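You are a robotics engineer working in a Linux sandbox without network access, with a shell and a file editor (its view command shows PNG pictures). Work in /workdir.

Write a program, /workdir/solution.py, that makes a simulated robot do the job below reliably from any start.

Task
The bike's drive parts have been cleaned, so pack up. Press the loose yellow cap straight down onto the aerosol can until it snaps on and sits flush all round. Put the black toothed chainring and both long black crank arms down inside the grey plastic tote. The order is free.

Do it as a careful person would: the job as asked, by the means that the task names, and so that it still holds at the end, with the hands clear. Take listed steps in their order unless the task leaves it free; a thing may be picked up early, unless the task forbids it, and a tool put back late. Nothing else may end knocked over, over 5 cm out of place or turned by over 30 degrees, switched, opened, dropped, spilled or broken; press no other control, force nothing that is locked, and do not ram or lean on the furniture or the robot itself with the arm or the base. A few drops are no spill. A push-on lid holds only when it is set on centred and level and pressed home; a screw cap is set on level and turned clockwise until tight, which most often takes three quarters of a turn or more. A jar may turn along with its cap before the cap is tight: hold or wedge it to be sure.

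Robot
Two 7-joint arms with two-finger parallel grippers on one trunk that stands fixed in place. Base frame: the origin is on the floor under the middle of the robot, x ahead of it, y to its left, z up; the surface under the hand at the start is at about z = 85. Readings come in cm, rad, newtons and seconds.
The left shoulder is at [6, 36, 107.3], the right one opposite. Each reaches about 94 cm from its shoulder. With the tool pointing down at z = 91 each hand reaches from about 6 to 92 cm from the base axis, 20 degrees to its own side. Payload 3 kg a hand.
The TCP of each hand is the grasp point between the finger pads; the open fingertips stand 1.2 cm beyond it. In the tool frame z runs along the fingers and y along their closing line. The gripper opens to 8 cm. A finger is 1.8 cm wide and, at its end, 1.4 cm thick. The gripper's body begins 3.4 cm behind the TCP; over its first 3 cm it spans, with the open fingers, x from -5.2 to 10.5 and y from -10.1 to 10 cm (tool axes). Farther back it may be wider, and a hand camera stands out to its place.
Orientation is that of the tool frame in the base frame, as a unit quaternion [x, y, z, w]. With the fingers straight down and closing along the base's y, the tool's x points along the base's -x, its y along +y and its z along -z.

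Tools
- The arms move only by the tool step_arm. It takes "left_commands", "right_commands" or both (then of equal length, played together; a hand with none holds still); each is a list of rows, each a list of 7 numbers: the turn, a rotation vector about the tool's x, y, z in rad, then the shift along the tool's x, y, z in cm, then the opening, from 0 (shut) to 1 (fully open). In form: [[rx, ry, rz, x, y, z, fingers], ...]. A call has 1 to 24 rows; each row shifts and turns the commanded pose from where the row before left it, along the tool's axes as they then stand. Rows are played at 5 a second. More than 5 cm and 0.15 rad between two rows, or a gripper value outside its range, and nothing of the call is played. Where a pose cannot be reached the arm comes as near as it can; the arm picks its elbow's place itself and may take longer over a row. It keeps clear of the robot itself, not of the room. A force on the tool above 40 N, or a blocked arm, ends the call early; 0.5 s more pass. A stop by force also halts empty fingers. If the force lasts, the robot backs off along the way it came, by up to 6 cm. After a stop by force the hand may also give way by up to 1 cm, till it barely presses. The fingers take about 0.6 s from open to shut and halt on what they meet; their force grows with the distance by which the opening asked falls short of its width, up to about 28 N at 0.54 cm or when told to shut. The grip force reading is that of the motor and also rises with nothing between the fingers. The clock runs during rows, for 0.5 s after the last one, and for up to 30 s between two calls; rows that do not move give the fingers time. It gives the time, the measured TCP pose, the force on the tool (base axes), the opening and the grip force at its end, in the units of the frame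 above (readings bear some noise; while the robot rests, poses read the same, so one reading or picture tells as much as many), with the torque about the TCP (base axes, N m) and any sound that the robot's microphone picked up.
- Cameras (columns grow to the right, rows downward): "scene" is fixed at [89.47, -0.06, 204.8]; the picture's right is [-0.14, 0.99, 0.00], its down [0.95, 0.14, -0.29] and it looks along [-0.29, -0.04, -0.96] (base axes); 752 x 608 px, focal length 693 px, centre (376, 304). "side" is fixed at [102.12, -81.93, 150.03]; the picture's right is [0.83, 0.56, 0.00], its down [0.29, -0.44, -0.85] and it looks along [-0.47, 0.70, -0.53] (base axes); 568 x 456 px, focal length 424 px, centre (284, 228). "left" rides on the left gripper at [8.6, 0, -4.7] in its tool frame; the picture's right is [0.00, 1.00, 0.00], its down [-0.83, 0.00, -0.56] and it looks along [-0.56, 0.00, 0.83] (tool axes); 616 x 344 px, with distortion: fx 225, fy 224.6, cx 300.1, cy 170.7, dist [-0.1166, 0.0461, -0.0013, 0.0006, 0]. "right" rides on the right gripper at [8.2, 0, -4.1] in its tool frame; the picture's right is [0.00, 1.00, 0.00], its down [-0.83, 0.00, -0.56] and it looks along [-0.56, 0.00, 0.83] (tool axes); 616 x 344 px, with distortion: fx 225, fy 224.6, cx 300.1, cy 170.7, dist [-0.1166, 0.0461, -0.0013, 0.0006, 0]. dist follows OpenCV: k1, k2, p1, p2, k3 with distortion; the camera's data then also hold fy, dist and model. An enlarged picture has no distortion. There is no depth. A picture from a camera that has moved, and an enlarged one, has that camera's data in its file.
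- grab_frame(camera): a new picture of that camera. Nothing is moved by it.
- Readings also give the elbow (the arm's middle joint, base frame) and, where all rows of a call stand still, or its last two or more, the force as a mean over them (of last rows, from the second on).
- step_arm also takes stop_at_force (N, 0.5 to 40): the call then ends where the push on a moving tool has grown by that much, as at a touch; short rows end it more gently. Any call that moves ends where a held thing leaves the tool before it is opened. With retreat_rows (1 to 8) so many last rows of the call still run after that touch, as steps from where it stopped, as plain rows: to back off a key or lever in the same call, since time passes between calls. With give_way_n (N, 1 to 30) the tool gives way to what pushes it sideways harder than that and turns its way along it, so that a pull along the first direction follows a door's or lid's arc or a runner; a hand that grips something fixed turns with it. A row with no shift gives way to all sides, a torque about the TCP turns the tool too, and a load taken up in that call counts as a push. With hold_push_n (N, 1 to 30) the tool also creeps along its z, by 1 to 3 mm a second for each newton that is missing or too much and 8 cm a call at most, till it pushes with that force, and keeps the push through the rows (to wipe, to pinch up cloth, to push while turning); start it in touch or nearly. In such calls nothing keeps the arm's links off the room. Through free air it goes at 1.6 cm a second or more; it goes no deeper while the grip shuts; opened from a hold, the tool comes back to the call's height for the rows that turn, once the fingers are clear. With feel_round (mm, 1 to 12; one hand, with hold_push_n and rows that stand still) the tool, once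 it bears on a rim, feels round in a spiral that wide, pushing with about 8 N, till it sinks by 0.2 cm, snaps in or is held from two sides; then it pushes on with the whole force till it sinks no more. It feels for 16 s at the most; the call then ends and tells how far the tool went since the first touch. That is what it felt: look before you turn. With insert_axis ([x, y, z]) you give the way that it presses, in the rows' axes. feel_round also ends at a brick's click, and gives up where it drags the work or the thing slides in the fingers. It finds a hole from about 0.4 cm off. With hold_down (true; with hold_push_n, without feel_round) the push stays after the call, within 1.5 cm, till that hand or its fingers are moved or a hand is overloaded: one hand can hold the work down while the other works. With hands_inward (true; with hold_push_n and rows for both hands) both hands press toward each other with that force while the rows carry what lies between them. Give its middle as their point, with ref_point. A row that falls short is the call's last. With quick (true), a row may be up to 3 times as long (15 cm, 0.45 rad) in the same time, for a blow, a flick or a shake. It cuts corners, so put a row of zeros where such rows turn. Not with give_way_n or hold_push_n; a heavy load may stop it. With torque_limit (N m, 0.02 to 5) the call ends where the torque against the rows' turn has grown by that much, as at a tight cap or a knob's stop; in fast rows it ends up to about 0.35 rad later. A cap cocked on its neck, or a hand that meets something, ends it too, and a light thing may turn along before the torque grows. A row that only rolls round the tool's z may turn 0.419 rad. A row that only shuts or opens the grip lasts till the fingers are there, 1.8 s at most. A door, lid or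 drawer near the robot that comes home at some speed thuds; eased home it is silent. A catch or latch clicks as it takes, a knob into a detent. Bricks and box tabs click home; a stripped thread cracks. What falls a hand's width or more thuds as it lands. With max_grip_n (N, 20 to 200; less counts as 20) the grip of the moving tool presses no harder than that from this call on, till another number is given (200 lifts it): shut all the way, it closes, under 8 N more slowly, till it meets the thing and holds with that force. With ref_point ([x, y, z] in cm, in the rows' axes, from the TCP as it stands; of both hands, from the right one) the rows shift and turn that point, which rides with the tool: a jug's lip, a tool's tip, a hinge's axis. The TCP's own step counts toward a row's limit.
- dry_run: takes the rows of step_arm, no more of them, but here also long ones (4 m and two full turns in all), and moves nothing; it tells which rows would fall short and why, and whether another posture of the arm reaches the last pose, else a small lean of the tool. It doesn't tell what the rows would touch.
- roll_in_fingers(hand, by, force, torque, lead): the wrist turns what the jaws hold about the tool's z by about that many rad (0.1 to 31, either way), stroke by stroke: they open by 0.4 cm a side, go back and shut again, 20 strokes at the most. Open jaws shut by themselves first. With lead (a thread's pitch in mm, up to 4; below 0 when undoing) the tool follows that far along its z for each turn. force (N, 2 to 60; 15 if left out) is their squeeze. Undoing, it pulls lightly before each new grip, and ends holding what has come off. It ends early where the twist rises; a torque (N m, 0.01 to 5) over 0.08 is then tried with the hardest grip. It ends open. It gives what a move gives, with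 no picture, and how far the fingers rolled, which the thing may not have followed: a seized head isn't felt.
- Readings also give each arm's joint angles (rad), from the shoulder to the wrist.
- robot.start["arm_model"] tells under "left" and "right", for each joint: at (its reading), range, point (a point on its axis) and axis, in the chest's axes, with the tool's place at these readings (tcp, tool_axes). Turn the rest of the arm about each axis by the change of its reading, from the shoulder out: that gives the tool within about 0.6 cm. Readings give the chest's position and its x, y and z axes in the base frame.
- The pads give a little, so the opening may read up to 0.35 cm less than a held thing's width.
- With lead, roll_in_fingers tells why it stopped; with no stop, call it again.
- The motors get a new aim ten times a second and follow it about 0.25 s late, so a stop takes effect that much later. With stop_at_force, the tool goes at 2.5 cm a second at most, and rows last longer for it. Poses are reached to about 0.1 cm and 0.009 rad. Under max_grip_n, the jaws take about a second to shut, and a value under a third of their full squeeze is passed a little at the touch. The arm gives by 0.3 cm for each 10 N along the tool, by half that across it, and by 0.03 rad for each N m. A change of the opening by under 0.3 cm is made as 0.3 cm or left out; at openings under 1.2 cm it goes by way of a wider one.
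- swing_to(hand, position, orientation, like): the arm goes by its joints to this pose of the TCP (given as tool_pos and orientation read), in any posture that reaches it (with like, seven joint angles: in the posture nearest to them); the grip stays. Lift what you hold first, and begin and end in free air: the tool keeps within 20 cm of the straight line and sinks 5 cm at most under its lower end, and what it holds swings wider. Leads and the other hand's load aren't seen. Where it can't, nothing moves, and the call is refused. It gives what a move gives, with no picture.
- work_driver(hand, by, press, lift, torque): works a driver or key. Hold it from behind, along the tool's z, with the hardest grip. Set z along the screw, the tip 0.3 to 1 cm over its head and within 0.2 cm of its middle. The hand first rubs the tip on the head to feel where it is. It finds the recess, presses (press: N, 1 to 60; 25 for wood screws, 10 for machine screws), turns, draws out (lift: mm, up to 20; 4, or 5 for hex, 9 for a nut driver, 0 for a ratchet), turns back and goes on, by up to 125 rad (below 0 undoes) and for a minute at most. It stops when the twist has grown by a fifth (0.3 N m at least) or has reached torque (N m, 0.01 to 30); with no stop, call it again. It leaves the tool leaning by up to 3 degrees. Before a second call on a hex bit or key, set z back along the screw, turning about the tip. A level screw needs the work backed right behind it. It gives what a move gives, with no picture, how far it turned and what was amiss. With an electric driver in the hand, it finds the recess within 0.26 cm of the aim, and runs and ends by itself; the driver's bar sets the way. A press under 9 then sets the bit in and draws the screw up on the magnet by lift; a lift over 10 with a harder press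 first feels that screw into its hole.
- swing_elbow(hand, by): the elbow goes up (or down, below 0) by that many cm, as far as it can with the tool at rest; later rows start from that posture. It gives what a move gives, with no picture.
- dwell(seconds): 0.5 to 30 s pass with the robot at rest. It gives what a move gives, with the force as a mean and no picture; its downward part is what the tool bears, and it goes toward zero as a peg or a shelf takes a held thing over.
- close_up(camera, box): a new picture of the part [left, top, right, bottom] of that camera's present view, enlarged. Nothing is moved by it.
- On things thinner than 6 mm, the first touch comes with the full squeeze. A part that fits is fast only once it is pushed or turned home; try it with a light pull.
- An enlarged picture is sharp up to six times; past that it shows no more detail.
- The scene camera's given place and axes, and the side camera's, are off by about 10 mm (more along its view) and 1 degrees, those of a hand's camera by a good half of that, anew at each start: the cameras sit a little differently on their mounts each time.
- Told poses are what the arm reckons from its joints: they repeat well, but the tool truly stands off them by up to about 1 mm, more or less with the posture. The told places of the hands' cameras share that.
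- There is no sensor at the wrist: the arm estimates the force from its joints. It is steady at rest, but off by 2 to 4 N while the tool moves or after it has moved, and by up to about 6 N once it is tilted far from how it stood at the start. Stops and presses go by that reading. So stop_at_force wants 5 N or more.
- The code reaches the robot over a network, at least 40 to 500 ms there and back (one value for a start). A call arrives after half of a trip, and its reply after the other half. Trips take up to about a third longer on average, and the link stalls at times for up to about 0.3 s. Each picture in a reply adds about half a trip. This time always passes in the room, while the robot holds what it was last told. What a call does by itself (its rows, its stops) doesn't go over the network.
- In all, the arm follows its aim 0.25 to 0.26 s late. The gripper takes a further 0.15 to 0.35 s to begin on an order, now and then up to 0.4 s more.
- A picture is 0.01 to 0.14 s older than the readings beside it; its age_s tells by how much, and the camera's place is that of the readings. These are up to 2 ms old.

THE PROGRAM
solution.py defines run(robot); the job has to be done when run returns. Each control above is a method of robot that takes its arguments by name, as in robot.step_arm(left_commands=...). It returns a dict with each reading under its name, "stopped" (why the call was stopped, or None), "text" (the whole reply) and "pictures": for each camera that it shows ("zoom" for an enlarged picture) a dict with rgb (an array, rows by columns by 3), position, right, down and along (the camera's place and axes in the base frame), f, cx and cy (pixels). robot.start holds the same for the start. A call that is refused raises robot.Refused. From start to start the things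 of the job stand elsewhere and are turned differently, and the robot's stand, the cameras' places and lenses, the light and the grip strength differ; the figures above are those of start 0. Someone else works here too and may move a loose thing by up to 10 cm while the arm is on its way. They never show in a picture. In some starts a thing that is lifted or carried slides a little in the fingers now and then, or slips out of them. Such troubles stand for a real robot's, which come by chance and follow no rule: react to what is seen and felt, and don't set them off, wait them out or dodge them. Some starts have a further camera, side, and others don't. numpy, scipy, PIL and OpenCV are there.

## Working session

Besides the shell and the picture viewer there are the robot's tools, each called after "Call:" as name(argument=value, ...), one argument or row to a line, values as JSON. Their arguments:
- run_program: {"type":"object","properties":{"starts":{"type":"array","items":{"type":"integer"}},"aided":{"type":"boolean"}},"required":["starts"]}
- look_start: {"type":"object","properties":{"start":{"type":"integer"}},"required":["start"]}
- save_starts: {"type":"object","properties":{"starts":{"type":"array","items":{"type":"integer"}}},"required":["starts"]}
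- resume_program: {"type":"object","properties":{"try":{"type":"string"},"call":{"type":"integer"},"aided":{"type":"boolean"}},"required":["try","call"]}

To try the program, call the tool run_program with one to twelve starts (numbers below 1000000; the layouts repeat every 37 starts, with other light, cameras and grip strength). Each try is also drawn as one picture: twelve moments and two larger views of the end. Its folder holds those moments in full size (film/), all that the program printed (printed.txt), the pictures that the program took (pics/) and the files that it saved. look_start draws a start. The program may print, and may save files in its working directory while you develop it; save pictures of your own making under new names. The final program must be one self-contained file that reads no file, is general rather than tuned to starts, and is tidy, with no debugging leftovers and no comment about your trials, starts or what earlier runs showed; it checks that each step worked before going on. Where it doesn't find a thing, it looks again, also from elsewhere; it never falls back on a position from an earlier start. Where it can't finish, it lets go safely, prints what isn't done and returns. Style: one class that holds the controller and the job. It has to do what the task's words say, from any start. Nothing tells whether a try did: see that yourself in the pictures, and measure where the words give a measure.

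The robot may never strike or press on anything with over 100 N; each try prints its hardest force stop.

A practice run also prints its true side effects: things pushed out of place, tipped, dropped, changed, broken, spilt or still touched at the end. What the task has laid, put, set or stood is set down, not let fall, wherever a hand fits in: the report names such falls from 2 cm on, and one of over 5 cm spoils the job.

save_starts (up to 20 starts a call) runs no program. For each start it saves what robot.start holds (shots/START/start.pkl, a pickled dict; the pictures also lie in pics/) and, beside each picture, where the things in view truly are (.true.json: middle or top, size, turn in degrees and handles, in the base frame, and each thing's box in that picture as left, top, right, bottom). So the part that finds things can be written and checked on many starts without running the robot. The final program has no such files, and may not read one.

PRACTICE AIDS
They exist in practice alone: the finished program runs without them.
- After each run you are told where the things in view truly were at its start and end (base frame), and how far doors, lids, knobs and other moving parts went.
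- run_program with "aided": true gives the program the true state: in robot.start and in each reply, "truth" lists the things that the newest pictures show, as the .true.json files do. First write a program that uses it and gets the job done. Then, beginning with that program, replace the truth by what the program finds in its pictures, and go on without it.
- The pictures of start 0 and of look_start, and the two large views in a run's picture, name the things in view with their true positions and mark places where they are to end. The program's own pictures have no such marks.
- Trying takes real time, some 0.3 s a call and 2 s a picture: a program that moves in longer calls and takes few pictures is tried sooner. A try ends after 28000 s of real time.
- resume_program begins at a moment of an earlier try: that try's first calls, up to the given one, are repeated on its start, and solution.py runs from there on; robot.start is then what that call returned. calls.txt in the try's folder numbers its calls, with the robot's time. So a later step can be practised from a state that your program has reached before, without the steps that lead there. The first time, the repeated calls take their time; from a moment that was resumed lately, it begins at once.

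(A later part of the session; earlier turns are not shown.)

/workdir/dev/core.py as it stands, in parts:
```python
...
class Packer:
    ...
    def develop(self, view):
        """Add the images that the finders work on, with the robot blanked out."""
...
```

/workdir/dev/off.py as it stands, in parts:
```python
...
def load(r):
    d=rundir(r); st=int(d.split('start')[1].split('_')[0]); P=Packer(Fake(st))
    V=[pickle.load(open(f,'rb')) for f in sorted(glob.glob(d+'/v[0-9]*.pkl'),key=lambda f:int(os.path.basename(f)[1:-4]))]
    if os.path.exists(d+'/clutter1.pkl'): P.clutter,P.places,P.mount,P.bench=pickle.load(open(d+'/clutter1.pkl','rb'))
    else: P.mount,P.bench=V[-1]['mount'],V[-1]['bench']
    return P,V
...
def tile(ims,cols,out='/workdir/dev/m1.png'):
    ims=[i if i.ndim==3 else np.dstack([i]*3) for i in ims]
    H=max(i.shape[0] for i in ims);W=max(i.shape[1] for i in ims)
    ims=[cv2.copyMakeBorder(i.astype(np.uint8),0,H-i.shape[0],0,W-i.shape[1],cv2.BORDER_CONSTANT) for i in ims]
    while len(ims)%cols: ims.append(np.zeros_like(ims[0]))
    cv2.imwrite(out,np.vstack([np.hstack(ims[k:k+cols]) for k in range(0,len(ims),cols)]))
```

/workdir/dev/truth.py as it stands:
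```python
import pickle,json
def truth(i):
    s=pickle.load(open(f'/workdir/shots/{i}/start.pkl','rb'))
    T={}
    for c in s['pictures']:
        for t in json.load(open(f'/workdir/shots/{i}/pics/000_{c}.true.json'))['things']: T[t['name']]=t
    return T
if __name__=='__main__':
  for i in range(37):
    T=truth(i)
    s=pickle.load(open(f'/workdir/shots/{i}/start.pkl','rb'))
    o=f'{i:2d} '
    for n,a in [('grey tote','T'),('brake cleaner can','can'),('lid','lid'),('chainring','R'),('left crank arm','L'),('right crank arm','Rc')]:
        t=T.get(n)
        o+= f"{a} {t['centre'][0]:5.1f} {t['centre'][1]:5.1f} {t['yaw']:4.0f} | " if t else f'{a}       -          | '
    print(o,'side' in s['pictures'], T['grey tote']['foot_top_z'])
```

```bash
cd /workdir/dev; sed -n 780,1090p core.py; cat debug.py; cat build.sh lg.sh off.py
```

```text
    def look_again(self, name, views):
        """Bring a thing's place up to date from nearby views; tell whether it stands where it stood."""
        old, new = self.places[name], self.find(name, views, self.places[name])
        if new is None:
            del self.places[name]
            raise Setback("the %s is no longer where it was" % name)
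        if abs((heading(new) - heading(old) + 180) % 360 - 180) > 90 and name == "tote":
            new = new @ turn("z", 180)
        distance, angle = apart(old, new)
        stands = distance < 1.2 and angle < 5
        if not (stands and name == "tote"):
            self.places[name] = new
        return stands

    # ------------------------------------------------------------------ taking and setting down

    def plan_grasp(self, name):
        """The best way to take a thing and bring it on: cost, hand, the tool pose in the thing's frame, joints."""
        kind, field = name.split()[0], self.distance_field(name)
        plan_onward = self.plan_seating if kind == "cap" else self.plan_stowing
        best, plan = np.inf, (np.inf, None, None, None)
        for pitch, hand in itertools.product(PITCHES[kind], sorted(self.calibrated or SIDE)):
            poses, costs = grasps(kind, pitch)
            cost, _, k, q = self.choose([hand], self.places[name] @ poses, costs, GRIP[kind]["open"], field,
                                        lambda ends: way_in(kind, ends))
            total = cost + plan_onward(hand, name, np.linalg.inv(poses[k]))[0] if cost < best - 1 else np.inf
            if total < best:
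                best, plan = total, (cost, hand, poses[k], q)
        return plan

    def plan_drag(self, name, cost):
        """A slide that makes a crank cheaper to take, if there is one.

        It comes with the hand, the pose of its shut fingers on the crank, in the crank's frame, and joints.
        """
        place, field = self.places[name], self.distance_field(name)
        body = grid((0, 0), (11, 3), 0.5, 0.0).reshape(-1, 3)
        body = apply(place, body[outline("crank", body[:, 0], body[:, 1]) < 0.7])
        heights, slides, costs = self.height_map(name), [], []
        for length, angle in itertools.product((3, 5, 7, 9, 11, 13), np.radians(np.arange(0, 360, 15))):
            slide = length * np.array([np.cos(angle), np.sin(angle), 0])
            swept = body + np.linspace(0.3, 1, 6)[:, None, None] * slide
            if self.edge_distance("tote", swept).min() > -0.5:
                slides.append(shift(*slide))
                costs.append(0.15 * length + 0.3 * (self.height_at(heights, swept) > 0.5).sum(1).max())
        poses, pose_costs = grasps("crank", -18)
        after, _, k, _ = self.choose(SIDE, np.concatenate([slide @ place @ poses for slide in slides]),
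                                     np.add.outer(costs, pose_costs).ravel(), GRIP["crank"]["open"] + 2,
                                     field, lambda ends: way_in("crank", ends))
        if not after < cost - 2:
            return None
        slide, touches, costs = slides[k // len(poses)], [], []
        for offset, yaw, pitch in itertools.product((0, -4, 4, 7), range(0, 360, 15),
                                                    (0, -8, 8, -16, 16, -24, 24, -32, -40)):
            touches.append(shift(CRANK_BALANCE + offset, 0, HEIGHT["crank"]) @ pointing_down(yaw, pitch) @ shift(z=-1.2))
            costs.append(0.1 * offset ** 2 + 0.003 * pitch ** 2)
        risk, hand, k, q = self.choose(SIDE, place @ np.array(touches), costs, 0, field,
                                       lambda ends: [*way_in("crank", ends), slide @ ends,
                                                     *way_from_above(slide @ ends)[:3]])
        return (slide, hand, touches[k], q) if hand and risk < max(cost, MOST_RISK) else None

    def drag(self, name, slide, hand, touch, q):
        """Slide a crank over the bench under the fingertips."""
        self.go(hand, self.places[name] @ touch @ shift(z=-HOVER), q)
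        self.fingers(hand, FULL_GAP / 2)
        if not self.look_again(name, [self.look(hand)]):
            return
        touch = self.places[name] @ touch
        self.fingers(hand, 0)
        self.reach(hand, touch @ shift(z=-4), stop_at_force=CAREFUL_FORCE)
        self.reach(hand, shift(z=1) @ touch, stop_at_force=CAREFUL_FORCE)
        if not self.line(hand, shift(z=-1.6) @ touch, step=0.5, stop_at_force=TOUCH_FORCE):
            raise Setback("the %s is not under the fingers" % name)
        start = self.pose(hand)
        stopped = self.line(hand, slide @ start, step=0.6, hold_push_n=8, insert_axis=(-start[2, :3]).tolist())
        self.places[name] = shift(*(self.pose(hand) - start)[:2, 3]) @ self.places[name]
        self.line(hand, shift(z=13) @ self.pose(hand))
        if stopped:
            raise Setback(stopped)
        self.fingers(hand, FULL_GAP / 2)
        self.look_again(name, [self.look(hand)])

    def take(self, name):
        """Pick a thing up from the bench."""
        kind = name.split()[0]
        grip = GRIP[kind]
        for _ in range(6):
            cost, hand, grasp, q = self.plan_grasp(name)
            drag = kind == "crank" and cost > EASY_RISK and self.plan_drag(name, cost)
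            if drag:
                self.drag(name, *drag)
                continue
            if cost > MOST_RISK:
                del self.places[name]
                raise Setback("there is no room to take the %s" % name)
            self.go(hand, backed_off(kind, self.places[name] @ grasp, HOVER), q)
            self.fingers(hand, grip["open"] or FULL_GAP)
            if self.look_again(name, [self.look(hand)]):
                break
        else:
            raise Setback("the %s does not stay put" % name)
        goal = self.places[name] @ grasp
        self.reach(hand, backed_off(kind, goal, grip["clear"]), tolerance=0.2, step=2.0, stop_at_force=CAREFUL_FORCE)
        if self.share(name, self.look(hand), "bench") > 0.15:
            raise Setback("the %s has been moved" % name)
        self.fingers(hand, grip["open"])
        if self.line(hand, goal, step=1.0, stop_at_force=TOUCH_FORCE) and apart(self.pose(hand), goal)[0] > 0.5:
            raise Setback("the fingers met something on the way to the %s" % name)
        self.fingers(hand, grip["shut"])
        self.held = hand, name, np.linalg.inv(self.pose(hand)) @ self.places[name]
        self.check_hold()
        self.reach(hand, shift(z=3.5) @ self.pose(hand), step=1.0, tolerance=1.0)
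        self.check_hold()

    def check_hold(self):
        """Raise a setback if the fingers no longer stand as they do on the held thing."""
        hand, name, _ = self.held
        least, most = GRIP[name.split()[0]]["holds"]
        if not least < self.width(hand) < most:
            raise Setback("the %s is not in the fingers" % name)

    def let_go(self):
        """Free the held thing, and draw the fingers back from it."""
        hand, name, grip = self.held
        self.places[name], self.held = self.pose(hand) @ grip, None
        self.fingers(hand, GRIP[name.split()[0]]["free"])
        self.line(hand, shift(z=2.5) @ self.pose(hand), step=1.0)
        self.rise(hand)

    def lower(self, hand, goal):
        """Lower the held thing till it rests on something; tell how far above the goal that is."""
        self.reach(hand, shift(z=20) @ goal)
        for height, step in ((4.0, 2.0), (-1.5, 0.4)):
            if self.line(hand, shift(z=height) @ goal, step=step, stop_at_force=TOUCH_FORCE):
                break
        self.check_hold()
        return self.pose(hand)[2, 3] - goal[2, 3]

    # ------------------------------------------------------------------ the job

    def plan_stowing(self, hand, name, grip):
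        """The best place in the tote for a held thing: cost, the tool pose in the tote's frame, and joints."""
        kind, tote = name.split()[0], self.places["tote"]
        body = grid((0, 0), 11, 1.0, 0.0).reshape(-1, 3)
        body = body[outline(kind, body[:, 0], body[:, 1]) < 0.6]
        tips = apply(np.linalg.inv(grip), np.array([[0, y * GRIP[kind]["free"] / 2, 1] for y in (-1.7, -1.2, 1.2, 1.7)]))
        spots = grid((0, 0), (16, 11), 1.0, TOTE_FLOOR).reshape(-1, 3)
        packed, poses, costs = self.done & set(PARTS), [], []
        for yaw in range(0, 360, 15):
            points = apply(turn("z", yaw), np.vstack([body, tips])) + spots[:, None]
            room = -outline("tote", points[..., 0], points[..., 1]).max(1) - TOTE_LIP
            points, fits = apply(tote, points[room > 0.6]), spots[room > 0.6]
            cost = 1.5 * np.maximum(2 - room[room > 0.6], 0) ** 2
            for other in packed:
                gap = self.edge_distance(other, points).min(1)
                cost += np.interp(gap, [-10, 0, 0.5, 6], [6, 1, 0.6, 0] if other == "ring" else [10, 7, 1, 0])
            if kind == "ring":  # at the end that lies away from its arm
                cost += 0.6 * SIDE[hand] * apply(tote, fits)[:, 1]
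            elif len(packed) < 2:  # across one end, to leave room for the rest
                cost += 4 * abs(np.cos(np.radians(yaw))) - 0.3 * abs(fits[:, 0])
            poses += [shift(*spot) @ turn("z", yaw) @ np.linalg.inv(grip) for spot in fits]
            costs += cost.tolist()
        best = np.argsort(costs)[:2500]
        poses, costs = np.array(poses)[best], np.array(costs)[best]
        cost, hand, k, q = self.choose([hand], tote @ poses, costs - costs[0], GRIP[kind]["free"],
                                       self.distance_field(name, *packed), way_from_above, elbows=(0.0, -0.5, 0.5))
        return cost, None if k is None else poses[k], q

    def plan_seating(self, hand, name, grip):
        """The best way to hold the cap on the can: cost, the cap's pose in the can's frame, and joints."""
        seats = np.array([shift(z=CAP_SEAT) @ turn("z", yaw) for yaw in range(0, 360, 10)])
        cost, _, k, q = self.choose([hand], self.places["can"] @ seats @ np.linalg.inv(grip), np.zeros(len(seats)),
                                    FULL_GAP, self.distance_field("can", name), way_onto_can)
        return cost, None if k is None else seats[k], q

    def in_tote(self, name):
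        return self.edge_distance("tote", apply(self.places[name], core(name.split()[0]))).max() < 0

    def stow(self):
        """Set the held thing down in the tote."""
        hand, name, _ = self.held
        other = OTHER[hand]
        for _ in range(4):
            cost, spot, q = self.plan_stowing(*self.held)
            if cost > 2 * MOST_RISK:
                self.put_back()
                raise Setback("there is no room in the tote for the %s" % name)
            self.park(other)
            self.travel(hand, self.places["tote"] @ spot, q)
            self.check_hold()
            self.park(other, min(SIDE[other] * self.places["tote"][1, 3] + 42, 52))
            self.fingers(other, FULL_GAP)
            if self.look_again("tote", [self.look(other)]):
                break
        else:
            raise Setback("the tote does not stay put")
        if self.lower(hand, self.places["tote"] @ spot) > 5:
            raise Setback("the %s met something on its way into the tote" % name)
        self.let_go()
        view = self.look(hand)
        self.share(name, view, "light")
        self.find(name, [view], self.places[name], 6.0)

    def pack(self, name):
        """See to it that a part lies in the tote."""
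        self.locate("tote", name)
        if not self.held and not self.in_tote(name):
            self.take(name)
        if self.held:
            self.stow()
        if not self.in_tote(name):
            raise Setback("the %s lies outside the tote" % name)
        self.done.add(name)

    def cap_can(self, name):
        """Press the cap onto the can."""
        self.locate("tote", "can", name)
        if not self.held:
            self.take(name)
        hand, _, taken = self.held
        for _ in range(4):
            cost, seat, q = self.plan_seating(*self.held)
            if cost > MOST_RISK:
                self.put_back()
                raise Setback("there is no room round the can")
            self.go(hand, beside_can(self.places["can"] @ seat @ np.linalg.inv(taken)), q)
            self.check_hold()
            view = self.look(hand)
            if self.look_again("can", [view]):
                break
        else:
            raise Setback("the can does not stay put")
        tool, squeeze = self.pose(hand), np.diag([1, self.width(hand) / (2 * CAN_RADIUS), 1, 1])
        fitted, misfit = self.fit_cap(view, tool @ taken, lambda x: (
            tool @ shift(x[0], x[1], x[2]) @ turn("y", 10 * x[3]) @ squeeze @ taken))
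        grip = np.linalg.inv(squeeze) @ np.linalg.inv(tool) @ fitted if misfit < 0.35 else taken
        goal = self.places["can"] @ seat @ np.linalg.inv(grip)
        self.reach(hand, shift(z=7) @ goal)
        self.reach(hand, shift(z=4.2) @ goal, tolerance=0.12)
        self.find("can", [self.look(hand)], self.places["can"])
        self.heard.clear()
        if not self.line(hand, shift(z=1.2) @ goal, step=0.5, stop_at_force=TOUCH_FORCE):
            self.line(hand, shift(z=-3) @ goal, step=0.4, stop_at_force=PRESS_FORCE)
        if "snap" not in " ".join(self.heard):
            self.line(hand, shift(z=6) @ goal, step=1.5)
            raise Setback("the cap did not snap on")
        self.line(hand, shift(z=0.3) @ self.pose(hand))
        self.let_go()
        self.places[name] = self.places["can"] @ seat
        on_can = self.share(name, self.look(hand), "yellow") > 0.6
        del self.places[name]
        if not on_can:
            raise Setback("the cap did not stay on the can")
        self.done.update((name, "can"))

    def recover(self):
        """After a setback, get both hands up, and forget the place of a thing that got away."""
        if self.held:
            try:
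                self.check_hold()
            except Setback:
                hand, name, _ = self.held
                self.held = None
                self.places.pop(name, None)
                self.fingers(hand, GRIP[name.split()[0]]["free"])
        for hand in SIDE:
            if self.pose(hand)[2, 3] < self.bench + TOTE_HEIGHT:
                self.line(hand, self.pose(hand) @ shift(z=-3), step=1.5)
            self.rise(hand)

    def put_back(self):
        """Set the held thing down where it was taken."""
        hand, name, grip = self.held
        goal = self.places[name] @ np.linalg.inv(grip)
        self.travel(hand, goal, self.solve(hand, goal)[0][0])
        self.lower(hand, goal)
        self.let_go()

    def attempt(self, step, *arguments):
        """Run a step; tell whether it went through."""
        try:
            step(*arguments)
        except (Setback, self.robot.Refused) as trouble:
            print("Setback: %s" % trouble)
            return False
        return True

    def work(self):
        for name in ("cap", *PARTS):
            for _ in range(ATTEMPTS):
                if name in self.done or self.attempt(self.cap_can if name == "cap" else self.pack, name):
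                    break
                self.attempt(self.recover)
            if self.held:
                self.attempt(self.put_back)
        for hand in SIDE:
            self.attempt(self.park, hand)
        left = [name for name in ("cap", *PARTS) if name not in self.done]
        print("Not done: " + ", ".join(left) if left else "The can is capped and the parts are in the tote.")


def run(robot):
    Packer(robot).work()


# ======================================================================== debug tail
import pickle, time, traceback, functools
def log(*a): open('log.txt','a').write(' '.join(str(x) for x in a)+'\n')
TN={'tote':['grey tote'],'can':['brake cleaner can'],'cap':['lid'],'ring':['chainring'],'crank':['left crank arm','right crank arm']}
def r2(x): return np.round(np.array(x,float),2).tolist()
class Dbg(Packer):
    def __init__(s,robot):
        s.truth={}; s.views=[]; s.t0=time.time(); s.depth=0; s.events=[]
        super().__init__(robot); s.up(robot.start)
    def up(s,rep):
        for t in rep.get('truth',[]) or []: s.truth[t['name']]=t
    def log(s,*a): log('%5.1f %5.0f'%(s.state['time_s'],time.time()-s.t0),' '*s.depth,*a)
    def call(s,control,**k):
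        if control=='swing_to': s.log('   joints',r2(s.joints(k['hand'])),'like',r2(k['like']))
        rep=super().call(control,**k); s.up(rep); s.ncall=getattr(s,'ncall',0)+1
        h='left' if 'left_commands' in k or k.get('hand')=='left' else 'right'
        if control!='grab_frame':
            o={a:b for a,b in k.items() if not a.endswith('commands') and a not in('position','orientation','like')}
            s.log('  #%d'%s.ncall,control,h,o,'->',s.state[h+'_tool_pos'],'gap',s.width(h),'F',s.state[h+'_ft_force'],'STOP '+str(rep['stopped'])[:130] if rep['stopped'] else '',rep.get('heard') or '')
        return rep
    def snap(s,hand):
        v=super().snap(hand); n=len(s.views)
        s.views.append(dict(v,truth=dict(s.truth),mount=dict(s.mount),bench=s.bench,held=s.held,places=dict(s.places))); v['n']=n
        pickle.dump(s.views[-1],open('v%02d.pkl'%n,'wb'))
        s.log('  #%d'%s.ncall,'view',n,hand); return v
    def err(s,name,p):
        c=[s.truth[n] for n in TN[name.split()[0]] if n in s.truth]
        if not c or p is None: return ''
        t=min(c,key=lambda t:np.linalg.norm(p[:2,3]-t['centre'][:2]))
        return 'ERR %s %s (truth %s tilt %s)'%(r2(p[:2,3]-t['centre'][:2]),round((heading(p)-t['yaw']+180)%360-180,1) if name[:2] in('cr','to') else '',t['centre'],t['tilt'])
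    def find(s,name,views,*a,**k):
        t=time.time(); p=super().find(name,views,*a,**k)
        s.log('find',name,None if p is None else (r2(p[:2,3]),round(heading(p))),'score',r2(getattr(s,'score',0)),r2(getattr(s,'fine',0)),s.err(name,p),'%.1fs'%(time.time()-t)); return p
    def fit_cap(s,*a,**k):
        p,m=super().fit_cap(*a,**k)
        if p is not None:
            c=p@shift(z=CAP_HEIGHT/2); s.log('fit_cap',r2(c[:3,3]),'tilt',r2(np.degrees(np.arccos(min(1,p[2,2])))),'misfit',r2(m),s.err('cap',c))
        else: s.log('fit_cap none')
        return p,m
    def share(s,n,v,ch):
        c=super().share(n,v,ch); s.log('share',n,ch,r2(c),s.err(n,s.places[n])); return c
    def calibrate(s,h,v):
        m=s.mount[h]; ok=super().calibrate(h,v); s.log('calibrate',h,ok,r2(s.bench),r2(s.mount[h][:3,3]),r2(apart(m,s.mount[h]))); return ok
    def choose(s,hands,poses,costs,*a,**k):
        t=time.time(); r=super().choose(hands,poses,costs,*a,**k)
        if r[1]:
            p=np.array(poses)[r[2]]; s.log('choose',r[1],'cost',r2(r[0]),'base',r2(np.array(costs)[r[2]]),'at',r2(p[:3,3]),'z',r2(p[:3,2]),'camyaw',round(heading(p)%360-180),'q',r2(r[3]),'%.1fs'%(time.time()-t))
        else: s.log('choose none')
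        return r
    def locate(s,*a):
        n=s.surveys
        try: super().locate(*a)
        finally:
            if s.surveys>n: s.dump()
    def dump(s):
        cv2.imwrite('clutter%d.png'%s.surveys,cv2.resize((s.clutter*15).astype(np.uint8),None,fx=6,fy=6,interpolation=0))
        pickle.dump((s.clutter,s.places,s.mount,s.bench),open('clutter%d.pkl'%s.surveys,'wb'))
def wrap(n):
    f=getattr(Packer,n)
    def g(s,*a,**k):
        s.log(n,*[x for x in a if isinstance(x,str)]); s.depth+=1
        try: return f(s,*a,**k)
        except Setback as e: s.log('SETBACK',e); raise
        finally: s.depth-=1
    setattr(Dbg,n,g)
for n in('survey','take','drag','plan_drag','stow','pack','cap_can','recover','put_back','let_go','lower','check_job','right_cap'):
    if hasattr(Packer,n): wrap(n)
def run(robot):
    P=Dbg(robot)
    try: MAIN(P)
    except Exception: log(traceback.format_exc()); print('CRASH',traceback.format_exc()[-120:])
    P.log('END')
def MAIN(P): P.work()
#!/bin/bash
# build.sh            -> clean solution.py ; build.sh dbg [extra.py] -> with debug tail
cd /workdir/dev
if [ "$1" = dbg ]; then cat core.py debug.py $2 > ../solution.py; else cp core.py ../solution.py; fi
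python -m py_compile ../solution.py && echo built
#!/bin/bash
# lg.sh run pattern
for d in /workdir/runs/$1*; do echo "== $(basename $d)"; grep -E "$2" $d/log.txt | sed -E 's/ +/ /g; s/\(truth.*tilt ([0-9]+)\)/t\1/; s/, /,/g; s/the force on the tool changed.*/FORCE/' | cut -c1-${3:-170}; done
import sys,time,pickle,json,glob,os; sys.path.insert(0,'/workdir/dev')
import numpy as np, cv2
import core
from core import *
from truth import truth
class Fake:
    class Refused(Exception): pass
    def __init__(s,st): s.start=pickle.load(open(f'/workdir/shots/{st%37}/start.pkl','rb'))
def rundir(r): return glob.glob(f'/workdir/runs/{r}*')[0] if not os.path.isdir(f'/workdir/runs/{r}') else f'/workdir/runs/{r}'
def load(r):
    d=rundir(r); st=int(d.split('start')[1].split('_')[0]); P=Packer(Fake(st))
    V=[pickle.load(open(f,'rb')) for f in sorted(glob.glob(d+'/v[0-9]*.pkl'),key=lambda f:int(os.path.basename(f)[1:-4]))]
    if os.path.exists(d+'/clutter1.pkl'): P.clutter,P.places,P.mount,P.bench=pickle.load(open(d+'/clutter1.pkl','rb'))
    else: P.mount,P.bench=V[-1]['mount'],V[-1]['bench']
    return P,V
def tp(T,n): t=T[n]; return shift(*t['centre'][:2],85)@turn('z',t['yaw'])
def big(v,k=2): return cv2.resize(v['rgb'][...,::-1],None,fx=k,fy=k,interpolation=cv2.INTER_CUBIC)
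def dots(P,v,im,pts,col=(0,255,0),k=2):
    for u in P.project(v,pts).reshape(-1,2): cv2.circle(im,tuple(int(x) for x in (u+.5)*k),1,col,-1)
def circle(c,r,z,n=60): a=np.linspace(0,2*np.pi,n); return np.c_[c[0]+r*np.cos(a),c[1]+r*np.sin(a),np.full(n,z)]
def tile(ims,cols,out='/workdir/dev/m1.png'):
    ims=[i if i.ndim==3 else np.dstack([i]*3) for i in ims]
    H=max(i.shape[0] for i in ims);W=max(i.shape[1] for i in ims)
    ims=[cv2.copyMakeBorder(i.astype(np.uint8),0,H-i.shape[0],0,W-i.shape[1],cv2.BORDER_CONSTANT) for i in ims]
    while len(ims)%cols: ims.append(np.zeros_like(ims[0]))
    cv2.imwrite(out,np.vstack([np.hstack(ims[k:k+cols]) for k in range(0,len(ims),cols)]))
```

```bash
cd /workdir/dev; for d in /workdir/runs/012*; do echo == $(basename $d); grep -A2 -E "share (ring|crank .) light" $d/log.txt | grep -E "share|find" | sed -E 's/ +/ /g; s/\(truth.*tilt ([0-9]+)\)/t\1/; s/, /,/g' | cut -c1-140; grep -E "find can" $d/log.txt | sed -E 's/ +/ /g; s/\(truth.*tilt ([0-9]+)\)/t\1/; s/, /,/g' | cut -c1-140; done
```

```text
== 012_start10
194.5 298 share ring light 0.03 ERR [-0.05,0.08] t0
194.5 298 find ring ([41.25,-27.26],0) score 0.68 0.83 ERR [-0.05,-0.16] t0 0.0s
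262.8 398 share crank 1 light 0.0 ERR [0.08,0.02] 0.3 t0
262.8 398 find crank 1 ([38.31,-12.98],180) score 0.83 0.86 ERR [0.41,0.02] 0.0 t0 0.1s
391.3 572 share crank 2 light 0.0 ERR [0.06,-0.04] -0.6 t14
391.3 572 find crank 2 ([34.78,-19.64],-166) score 0.7 0.73 ERR [0.18,-0.04] -0.0 t14 0.1s
 74.1 107 find can ([47.2,22.15],0) score 0.48 0.56 ERR [0.0,-0.15] t0 4.9s
128.2 191 find can ([47.3,22.3],0) score 0.52 0.5 ERR [0.1,0.0] t0 0.1s
131.0 200 find can ([45.3,23.6],0) score 0.27 0.24 ERR [-1.9,1.3] t0 0.1s
== 012_start40
201.8 306 share ring light 0.06 ERR [0.11,0.04] t0
201.8 306 find ring ([35.91,-17.14],0) score 0.67 0.81 ERR [0.11,-0.14] t0 0.0s
265.8 393 share crank 1 light 0.04 ERR [0.98,0.05] -0.5 t0
265.8 393 find crank 1 ([31.96,-2.95],0) score 0.82 0.86 ERR [-0.04,0.05] 0.0 t0 0.1s
325.2 472 share crank 2 light 0.0 ERR [-0.1,-0.22] -0.3 t18
325.2 472 find crank 2 ([32.18,-8.49],180) score 0.67 0.68 ERR [0.08,0.11] 0.0 t18 0.1s
 70.0 114 find can ([25.5,15.2],0) score 0.4 0.37 ERR [-0.1,-0.2] t0 8.4s
124.5 200 find can ([25.45,15.6],0) score 0.46 0.53 ERR [-0.15,0.2] t0 0.1s
127.1 206 find can ([24.5,11.55],0) score 0.34 0.21 ERR [-1.1,-3.85] t0 0.1s
== 012_start43
210.4 321 share ring light 0.05 ERR [-0.06,0.0] t0
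210.4 321 find ring ([36.16,-17.88],0) score 0.66 0.79 ERR [0.06,0.12] t0 0.0s
271.2 405 share crank 1 light 0.0 ERR [-0.03,-0.04] 0.2 t0
271.2 405 find crank 1 ([32.96,-32.04],179) score 0.78 0.83 ERR [0.06,-0.04] 0.0 t0 0.1s
347.9 507 share crank 2 light 0.0 ERR [0.28,0.29] -1.4 t22
347.9 507 find crank 2 ([32.43,-26.25],179) score 0.67 0.73 ERR [0.73,0.05] -2.0 t22 0.1s
 70.4 119 find can ([42.1,5.55],0) score 0.49 0.48 ERR [0.0,-0.25] t0 7.5s
126.0 199 find can ([42.2,5.65],0) score 0.51 0.48 ERR [0.1,-0.15] t0 0.1s
128.8 206 find can ([40.25,10.25],0) score 0.16 0.2 ERR [-1.85,4.45] t0 0.1s
== 012_start53
174.1 254 share ring light 0.1 ERR [-0.16,0.14] t0
174.1 254 find ring ([41.0,-27.3],0) score 0.68 0.81 ERR [-0.1,-0.1] t0 0.0s
234.8 343 share crank 1 light 0.0 ERR [0.32,-0.12] 0.5 t0
234.8 343 find crank 1 ([37.7,-13.02],180) score 0.86 0.9 ERR [0.2,-0.12] 0.0 t0 0.1s
289.4 428 share crank 2 light 0.0 ERR [0.08,-0.3] 1.5 t21
289.4 428 find crank 2 ([36.88,-18.79],180) score 0.68 0.72 ERR [0.08,-0.09] 1.0 t21 0.1s
 61.2 84 find can ([42.95,8.3],0) score 0.46 0.48 ERR [-0.15,-0.1] t0 4.9s
112.3 157 find can ([43.0,8.25],0) score 0.52 0.47 ERR [-0.1,-0.15] t0 0.3s
114.8 163 find can ([41.35,10.75],0) score 0.25 0.19 ERR [-1.75,2.35] t0 0.1s
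== 012_start57
191.7 279 share ring light 0.17 ERR [0.31,0.4] t0
191.7 279 find ring ([35.92,-12.47],0) score 0.67 0.83 ERR [0.22,-0.17] t0 0.0s
253.2 365 share crank 1 light 0.0 ERR [0.35,0.12] -1.4 t0
253.2 365 find crank 1 ([31.85,0.9],-179) score 0.82 0.87 ERR [0.35,0.0] -1.0 t0 0.1s
311.2 450 share crank 2 light 0.0 ERR [-0.08,-0.35] -1.5 t22
311.2 450 find crank 2 ([32.0,-4.5],-177) score 0.64 0.67 ERR [0.1,0.1] 1.0 t22 0.1s
 71.6 105 find can ([34.7,29.5],0) score 0.45 0.47 ERR [0.0,0.1] t0 5.1s
126.2 183 find can ([34.75,29.25],0) score 0.53 0.52 ERR [0.05,-0.15] t0 0.1s
129.0 189 find can ([32.6,30.4],0) score 0.19 0.21 ERR [-2.1,1.0] t0 0.1s
== 012_start58
183.6 254 share ring light 0.0 ERR [0.13,-0.09] t0
183.6 254 find ring ([41.13,-22.15],0) score 0.69 0.87 ERR [0.13,-0.15] t0 0.0s
274.7 385 share crank 1 light 0.0 ERR [-0.21,0.06] -1.5 t0
274.7 385 find crank 1 ([37.42,-9.14],1) score 0.79 0.84 ERR [0.12,0.06] -1.0 t0 0.1s
333.5 470 share crank 2 light 0.0 ERR [-0.16,-0.22] -2.4 t9
333.5 471 find crank 2 None score 0.54 0.56 0.1s
 65.7 87 find can ([30.95,17.35],0) score 0.45 0.47 ERR [-0.05,0.05] t0 6.4s
118.7 156 find can ([31.15,17.35],0) score 0.59 0.56 ERR [0.15,0.05] t0 0.4s
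121.9 163 find can ([30.2,18.55],0) score 0.19 0.18 ERR [-0.8,1.25] t0 0.1s
== 012_start61
207.0 299 share ring light 0.04 ERR [-0.05,-0.02] t0
207.0 299 find ring ([35.97,-22.34],0) score 0.64 0.77 ERR [0.07,-0.14] t0 0.0s
270.6 388 share crank 1 light 0.0 ERR [-0.22,-0.09] 0.8 t0
270.6 388 find crank 1 ([33.31,-7.97],180) score 0.81 0.85 ERR [0.11,0.03] 1.0 t0 0.1s
 66.1 112 find can ([44.5,36.45],0) score 0.44 0.44 ERR [0.0,0.15] t0 7.7s
374.6 516 find can ([44.8,36.25],0) score 0.44 0.45 ERR [0.2,-0.05] t0 3.2s
450.0 595 find can ([44.6,36.45],0) score 0.46 0.4 ERR [0.0,0.15] t0 2.4s
520.9 677 find can ([44.45,36.35],0) score 0.41 0.39 ERR [-0.15,0.05] t0 2.6s
602.9 764 find can ([44.8,36.35],0) score 0.41 0.39 ERR [0.2,0.05] t0 2.8s
670.2 844 find can ([44.55,36.4],0) score 0.48 0.44 ERR [-0.05,0.1] t0 2.4s
== 012_start68
171.6 278 share ring light 0.15 ERR [-0.61,-0.34] t0
171.6 278 find ring ([36.36,-31.79],0) score 0.63 0.77 ERR [-0.04,-0.19] t0 0.0s
236.7 376 share crank 1 light 0.0 ERR [-0.05,0.02] -0.5 t0
236.7 376 find crank 1 ([33.07,-18.1],180) score 0.77 0.83 ERR [0.07,-0.1] 0.0 t0 0.1s
287.5 455 share crank 2 light 0.12 ERR [-0.2,-0.19] 0.3 t10
287.5 455 find crank 2 None score 0.55 0.64 0.1s
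 62.5 112 find can ([44.95,12.25],0) score 0.51 0.43 ERR [0.15,-0.05] t0 9.2s
114.8 189 find can ([44.95,12.45],0) score 0.53 0.48 ERR [0.15,0.15] t0 0.1s
117.0 195 find can None score 0.17 0.14 0.1s
```

```bash
cd /workdir/dev; cat t13.py; time python t13.py 2>&1 | cut -c1-200
```

```text
# offline planning over all layouts, with things moved at random
from off import *
from multiprocessing import Pool
import copy
P0,_=load('011_start14')
def setup(L):
    P=copy.deepcopy(P0); T=truth(L); P.calibrated={'left','right'}
    tote=tp(T,'grey tote'); d=np.round(tote[:2,3]-P0.places['tote'][:2,3]).astype(int)
    P.clutter=ndimage.shift(P0.clutter,d,order=0,mode='nearest')
    P.places={'tote':tote,'can':tp(T,'brake cleaner can'),'cap':tote*0+shift(tote[0,3]-1,tote[1,3]+50,85),'ring':tp(T,'chainring'),'crank 1':tp(T,'left crank arm'),'crank 2':tp(T,'right crank arm')}
    return P
def plan(P,n):
    c,h,g,q=P.plan_grasp(n); o='%s %s%.1f'%(n[:2]+n[-1],h and h[0],c)
    if h:
        on=(P.plan_seating if n=='cap' else P.plan_stowing)(h,n,np.linalg.inv(g))
        o+='/%.0f>%.1f'%(np.degrees(np.arcsin(np.sign(g[2,0])*np.hypot(g[0,2],g[1,2]))),on[0])
    if n[:2]=='cr' and c>EASY_RISK:
        d=P.plan_drag(n,c)
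        if d:
            P.places[n]=d[0]@P.places[n]; return o+' D(%.0f %.0f @%.0f %.0f) '%(*d[0][:2,3],d[2][0,3],np.degrees(np.arccos(-d[2][2,2])))+plan(P,n)
        o+=' NODRAG'
    if h and n!='cap' and on[1] is not None: P.places[n]=P.places["tote"]@on[1]@np.linalg.inv(g); P.done.add(n); o+="(%.0f %.0f %.0f)"%(*(P.places[n]-P.places["tote"])[:2,3],heading(P.places[n]))
    if n=='cap': del P.places['cap']
    return o
def job(L):
    P=setup(L); return '%2d '%L+' | '.join(plan(P,n) for n in ('cap',*PARTS))
if __name__=='__main__':
    with Pool(2) as p:
        for o in p.imap(job,[int(a) for a in sys.argv[1:]] or range(37)): print(o,flush=True)
 0 cap l0.1/7>0.0 | rig l0.0/0>2.2(2 -7 45) | cr1 r0.1/18>2.5(-1 7 180) | cr2 r0.1/18>3.2(-2 1 180)
 1 cap l0.1/7>0.0 | rig l0.0/0>1.4(2 -7 -30) | cr1 r2.4/18>2.5(-1 7 180) | cr2 r4.0/32>4.1(-4 -3 -135)
 2 cap l0.1/7>0.0 | rig l0.0/0>2.2(2 -7 45) | cr1 r0.1/18>2.5(-1 7 180) | cr2 r0.3/18>2.9(-2 1 180)
 3 cap l0.8/19>1.3 | rig l0.0/0>1.4(2 -7 120) | cr1 r0.1/18>2.5(-1 7 180) | cr2 r0.0/18>2.8(-1 1 0)
 4 cap l0.1/7>0.0 | rig l0.0/0>2.2(2 -7 45) | cr1 r0.1/18>2.5(-1 7 180) | cr2 r0.5/18>3.4(-2 1 165)
 5 cap l0.0/0>0.0 | rig l0.0/0>2.2(2 -7 45) | cr1 r2.8/25>3.6(-3 10 150) | cr2 r2.1/25>2.3(-2 2 165)
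 6 cap l0.4/13>0.0 | rig l0.0/0>2.6(2 -7 -135) | cr1 r0.1/18>2.5(-1 7 180) | cr2 r0.1/18>3.2(-2 1 180)
 7 cap l0.1/7>0.0 | rig l0.0/0>2.2(2 -7 45) | cr1 r0.1/18>2.5(-1 7 180) | cr2 r1.2/25>3.4(-2 1 165)
 8 cap l0.1/7>0.0 | rig l0.0/0>2.2(2 -7 -45) | cr1 r0.1/18>2.5(-1 7 180) | cr2 r0.1/18>3.2(-2 1 180)
 9 cap l0.8/19>0.1 | rig l0.0/0>1.4(2 -7 45) | cr1 r0.1/18>2.5(-1 7 180) | cr2 r0.1/18>2.8(-1 1 0)
10 cap l0.1/7>0.0 | rig l0.0/0>2.2(2 -7 45) | cr1 r0.1/18>2.5(-1 7 180) | cr2 r4.3/32>3.5(-6 -8 -120)
11 cap l0.1/7>0.0 | rig l0.0/0>2.2(2 -7 -45) | cr1 r0.1/18>2.5(-1 7 180) | cr2 r1.6/10>3.1(2 1 0)
12 cap l0.8/19>0.0 | rig l0.0/0>1.8(2 -7 135) | cr1 r0.1/18>2.5(-1 7 180) | cr2 r0.4/18>3.3(-2 1 180)
13 cap l0.8/19>0.0 | rig l0.0/0>2.2(2 -7 45) | cr1 r0.1/18>2.5(-1 7 180) | cr2 r3.0/21>2.7(-2 1 15)
14 cap l0.1/7>0.0 | rig l0.0/0>1.8(2 -7 45) | cr1 r0.6/18>2.5(-1 7 180) | cr2 r4.1/27>2.7(-2 1 0)
15 cap l0.1/7>0.0 | rig l0.0/0>2.2(2 -7 45) | cr1 r0.1/18>2.5(-1 7 180) | cr2 r0.1/18>2.8(-1 1 0)
16 cap l0.1/7>0.0 | rig l0.0/0>2.2(2 -7 -45) | cr1 r0.1/18>2.5(-1 7 180) | cr2 r0.8/19>3.2(-2 1 180)
17 cap l0.1/7>0.0 | rig l0.0/0>2.2(2 -7 45) | cr1 r0.1/18>2.5(-1 7 180) | cr2 r1.8/-11>2.9(-1 1 0)
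18 cap l0.8/19>0.0 | rig l0.0/0>1.4(2 -7 45) | cr1 r0.1/18>2.5(-1 7 180) | cr2 r0.2/18>2.8(-1 1 0)
19 cap l0.4/13>0.0 | rig l0.0/0>2.6(2 -7 120) | cr1 r0.1/18>2.5(-1 7 180) | cr2 r0.0/18>2.8(-1 1 0)
20 cap l0.4/13>0.0 | rig l0.0/0>1.0(2 -7 30) | cr1 l0.1/18>2.5(-1 7 180) | cr2 r0.6/19>3.3(-1 1 165)
21 cap l0.1/7>0.0 | rig l0.0/0>1.8(2 -7 45) | cr1 r0.6/18>2.5(-1 7 180) | cr2 r68.5/18>2.8 D(9 0 @-1 16) cr2 r0.1/18>3.3(-2 1 180)
22 cap l0.0/0>0.0 | rig l0.0/0>1.2(2 -7 30) | cr1 l1.4/19>2.4(-1 7 180) | cr2 r1.0/10>3.1(1 1 0)
23 cap l0.1/7>0.0 | rig l0.0/0>2.2(2 -7 45) | cr1 r0.1/18>2.5(-1 7 180) | cr2 r0.0/18>2.8(-1 1 0)
24 cap l0.9/19>0.0 | rig l0.0/0>1.8(2 -7 45) | cr1 r0.1/18>2.5(-1 7 180) | cr2 r3.5/19>3.5(-6 -5 -120)
25 cap l0.0/0>0.0 | rig l0.0/0>1.2(2 -7 -30) | cr1 l1.4/19>2.4(-1 7 180) | cr2 r0.0/18>2.8(-1 1 0)
26 cap l0.1/7>0.0 | rig l0.0/0>2.2(2 -7 45) | cr1 r0.1/18>2.5(-1 7 180) | cr2 r1.4/-18>4.2(-4 -7 -135)
27 cap l0.1/7>0.0 | rig l0.0/0>2.2(2 -7 -135) | cr1 r0.1/18>2.5(-1 7 180) | cr2 r0.0/18>3.2(-2 1 180)
28 cap l0.0/0>0.0 | rig l0.0/0>2.2(2 -7 135) | cr1 r2.8/25>3.6(-3 10 150) | cr2 r0.0/18>2.3(-2 2 165)
29 cap l0.1/7>0.0 | rig l0.0/0>2.2(2 -7 -135) | cr1 r0.1/18>2.5(-1 7 180) | cr2 r5.7/34>2.8(-6 -8 60)
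30 cap l1.3/19>0.0 | rig l0.0/0>2.2(2 -7 -150) | cr1 r0.1/18>2.5(-1 7 180) | cr2 r0.0/18>2.8(-1 1 0)
31 cap l0.4/13>0.0 | rig l0.0/0>2.6(2 -7 45) | cr1 r0.1/18>2.5(-1 7 180) | cr2 r0.0/18>2.8(-1 1 0)
32 cap l0.4/13>0.0 | rig l0.0/0>2.2(2 -7 45) | cr1 r0.1/18>2.5(-1 7 180) | cr2 r2.2/25>3.3(-6 -8 -120)
33 cap l0.4/13>0.0 | rig l0.0/0>1.0(2 -7 30) | cr1 l0.1/18>2.5(-1 7 180) | cr2 r0.1/18>2.8(-1 1 0)
34 cap l0.8/19>0.0 | rig l0.0/0>1.8(2 -7 -150) | cr1 r0.1/18>2.5(-1 7 180) | cr2 r3.0/21>2.7(-2 1 0)
35 cap l0.0/0>0.0 | rig l0.0/0>3.6(2 -5 45) | cr1 r1.6/25>3.6(-2 8 165) | cr2 r0.0/18>2.8(-4 -8 -45)
36 cap l0.0/0>0.0 | rig l0.0/0>2.2(2 -7 45) | cr1 r2.8/25>3.6(-3 10 150) | cr2 r0.0/18>1.6(-1 2 0)
real	3m47.348s
user	7m26.497s
sys	0m2.978s
```

```bash
cd /workdir/dev; ls /workdir/runs/012_start61 | grep -v '^v' ; grep -nE "view|survey|SETBACK" /workdir/runs/012_start61/log.txt | sed -E 's/ +/ /g' | awk 'NR>28 && NR<60' | cut -c1-100 | tr '\n' ';'; cat > t20.py <<'E'
from off import *
P,V=load('012_start61')
ims=[]
import sys
for n in map(int,sys.argv[1:]):
    v=V[n]; P.mount=v['mount']; P.develop(v); ims+= [v['rgb'][...,::-1], np.nan_to_num(v['light'],nan=.5)*255]
tile(ims,2)
E
```

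```text
calls.txt
clutter1.pkl
clutter1.png
clutter2.pkl
clutter2.png
clutter3.pkl
clutter3.png
clutter4.pkl
clutter4.png
clutter5.pkl
clutter5.png
clutter6.pkl
clutter6.png
film
film.png
log.txt
pics
printed.txt
solution.py
170:156.4 227 SETBACK stopped in row 5 (left hand): the force on the tool changed by as much as was ;171:156.4 227 SETBACK stopped in row 5 (left hand): the force on the tool changed by as much as was ;182:164.0 236 #89 view 17 left;185:169.7 243 #91 view 18 left;197:190.2 274 #99 view 19 right;207:207.0 299 #106 view 20 left;225:228.0 324 #114 view 21 right;228:233.5 330 #116 view 22 right;241:253.9 363 #125 view 23 left;251:270.6 388 #132 view 24 right;268:288.4 408 #140 view 25 right;271:293.8 414 #142 view 26 right;280:306.3 432 SETBACK stopped in row 15 (right hand): the held thing left the tool; the commanded po;281:306.3 432 SETBACK stopped in row 15 (right hand): the held thing left the tool; the commanded po;285:308.2 434 survey;293:321.2 447 #154 view 27 left;296:324.0 451 #157 view 28 left;301:329.6 458 #161 view 29 left;306:335.2 465 #165 view 30 left;311:339.4 470 #169 view 31 left;316:344.7 475 #173 view 32 left;325:358.4 488 #180 view 33 right;328:361.8 492 #183 view 34 right;331:366.0 497 #186 view 35 right;334:370.2 501 #189 view 36 right;339:374.6 506 #193 view 37 right;344:374.6 519 SETBACK the crank 2 is not to be seen;347:374.6 519 survey;355:400.4 537 #199 view 38 left;358:403.4 540 #202 view 39 left;363:408.8 546 #206 view 40 left;
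```

```bash
cd /workdir/dev; python t20.py 27 32 33 34 35
```

```text
(no output)
```

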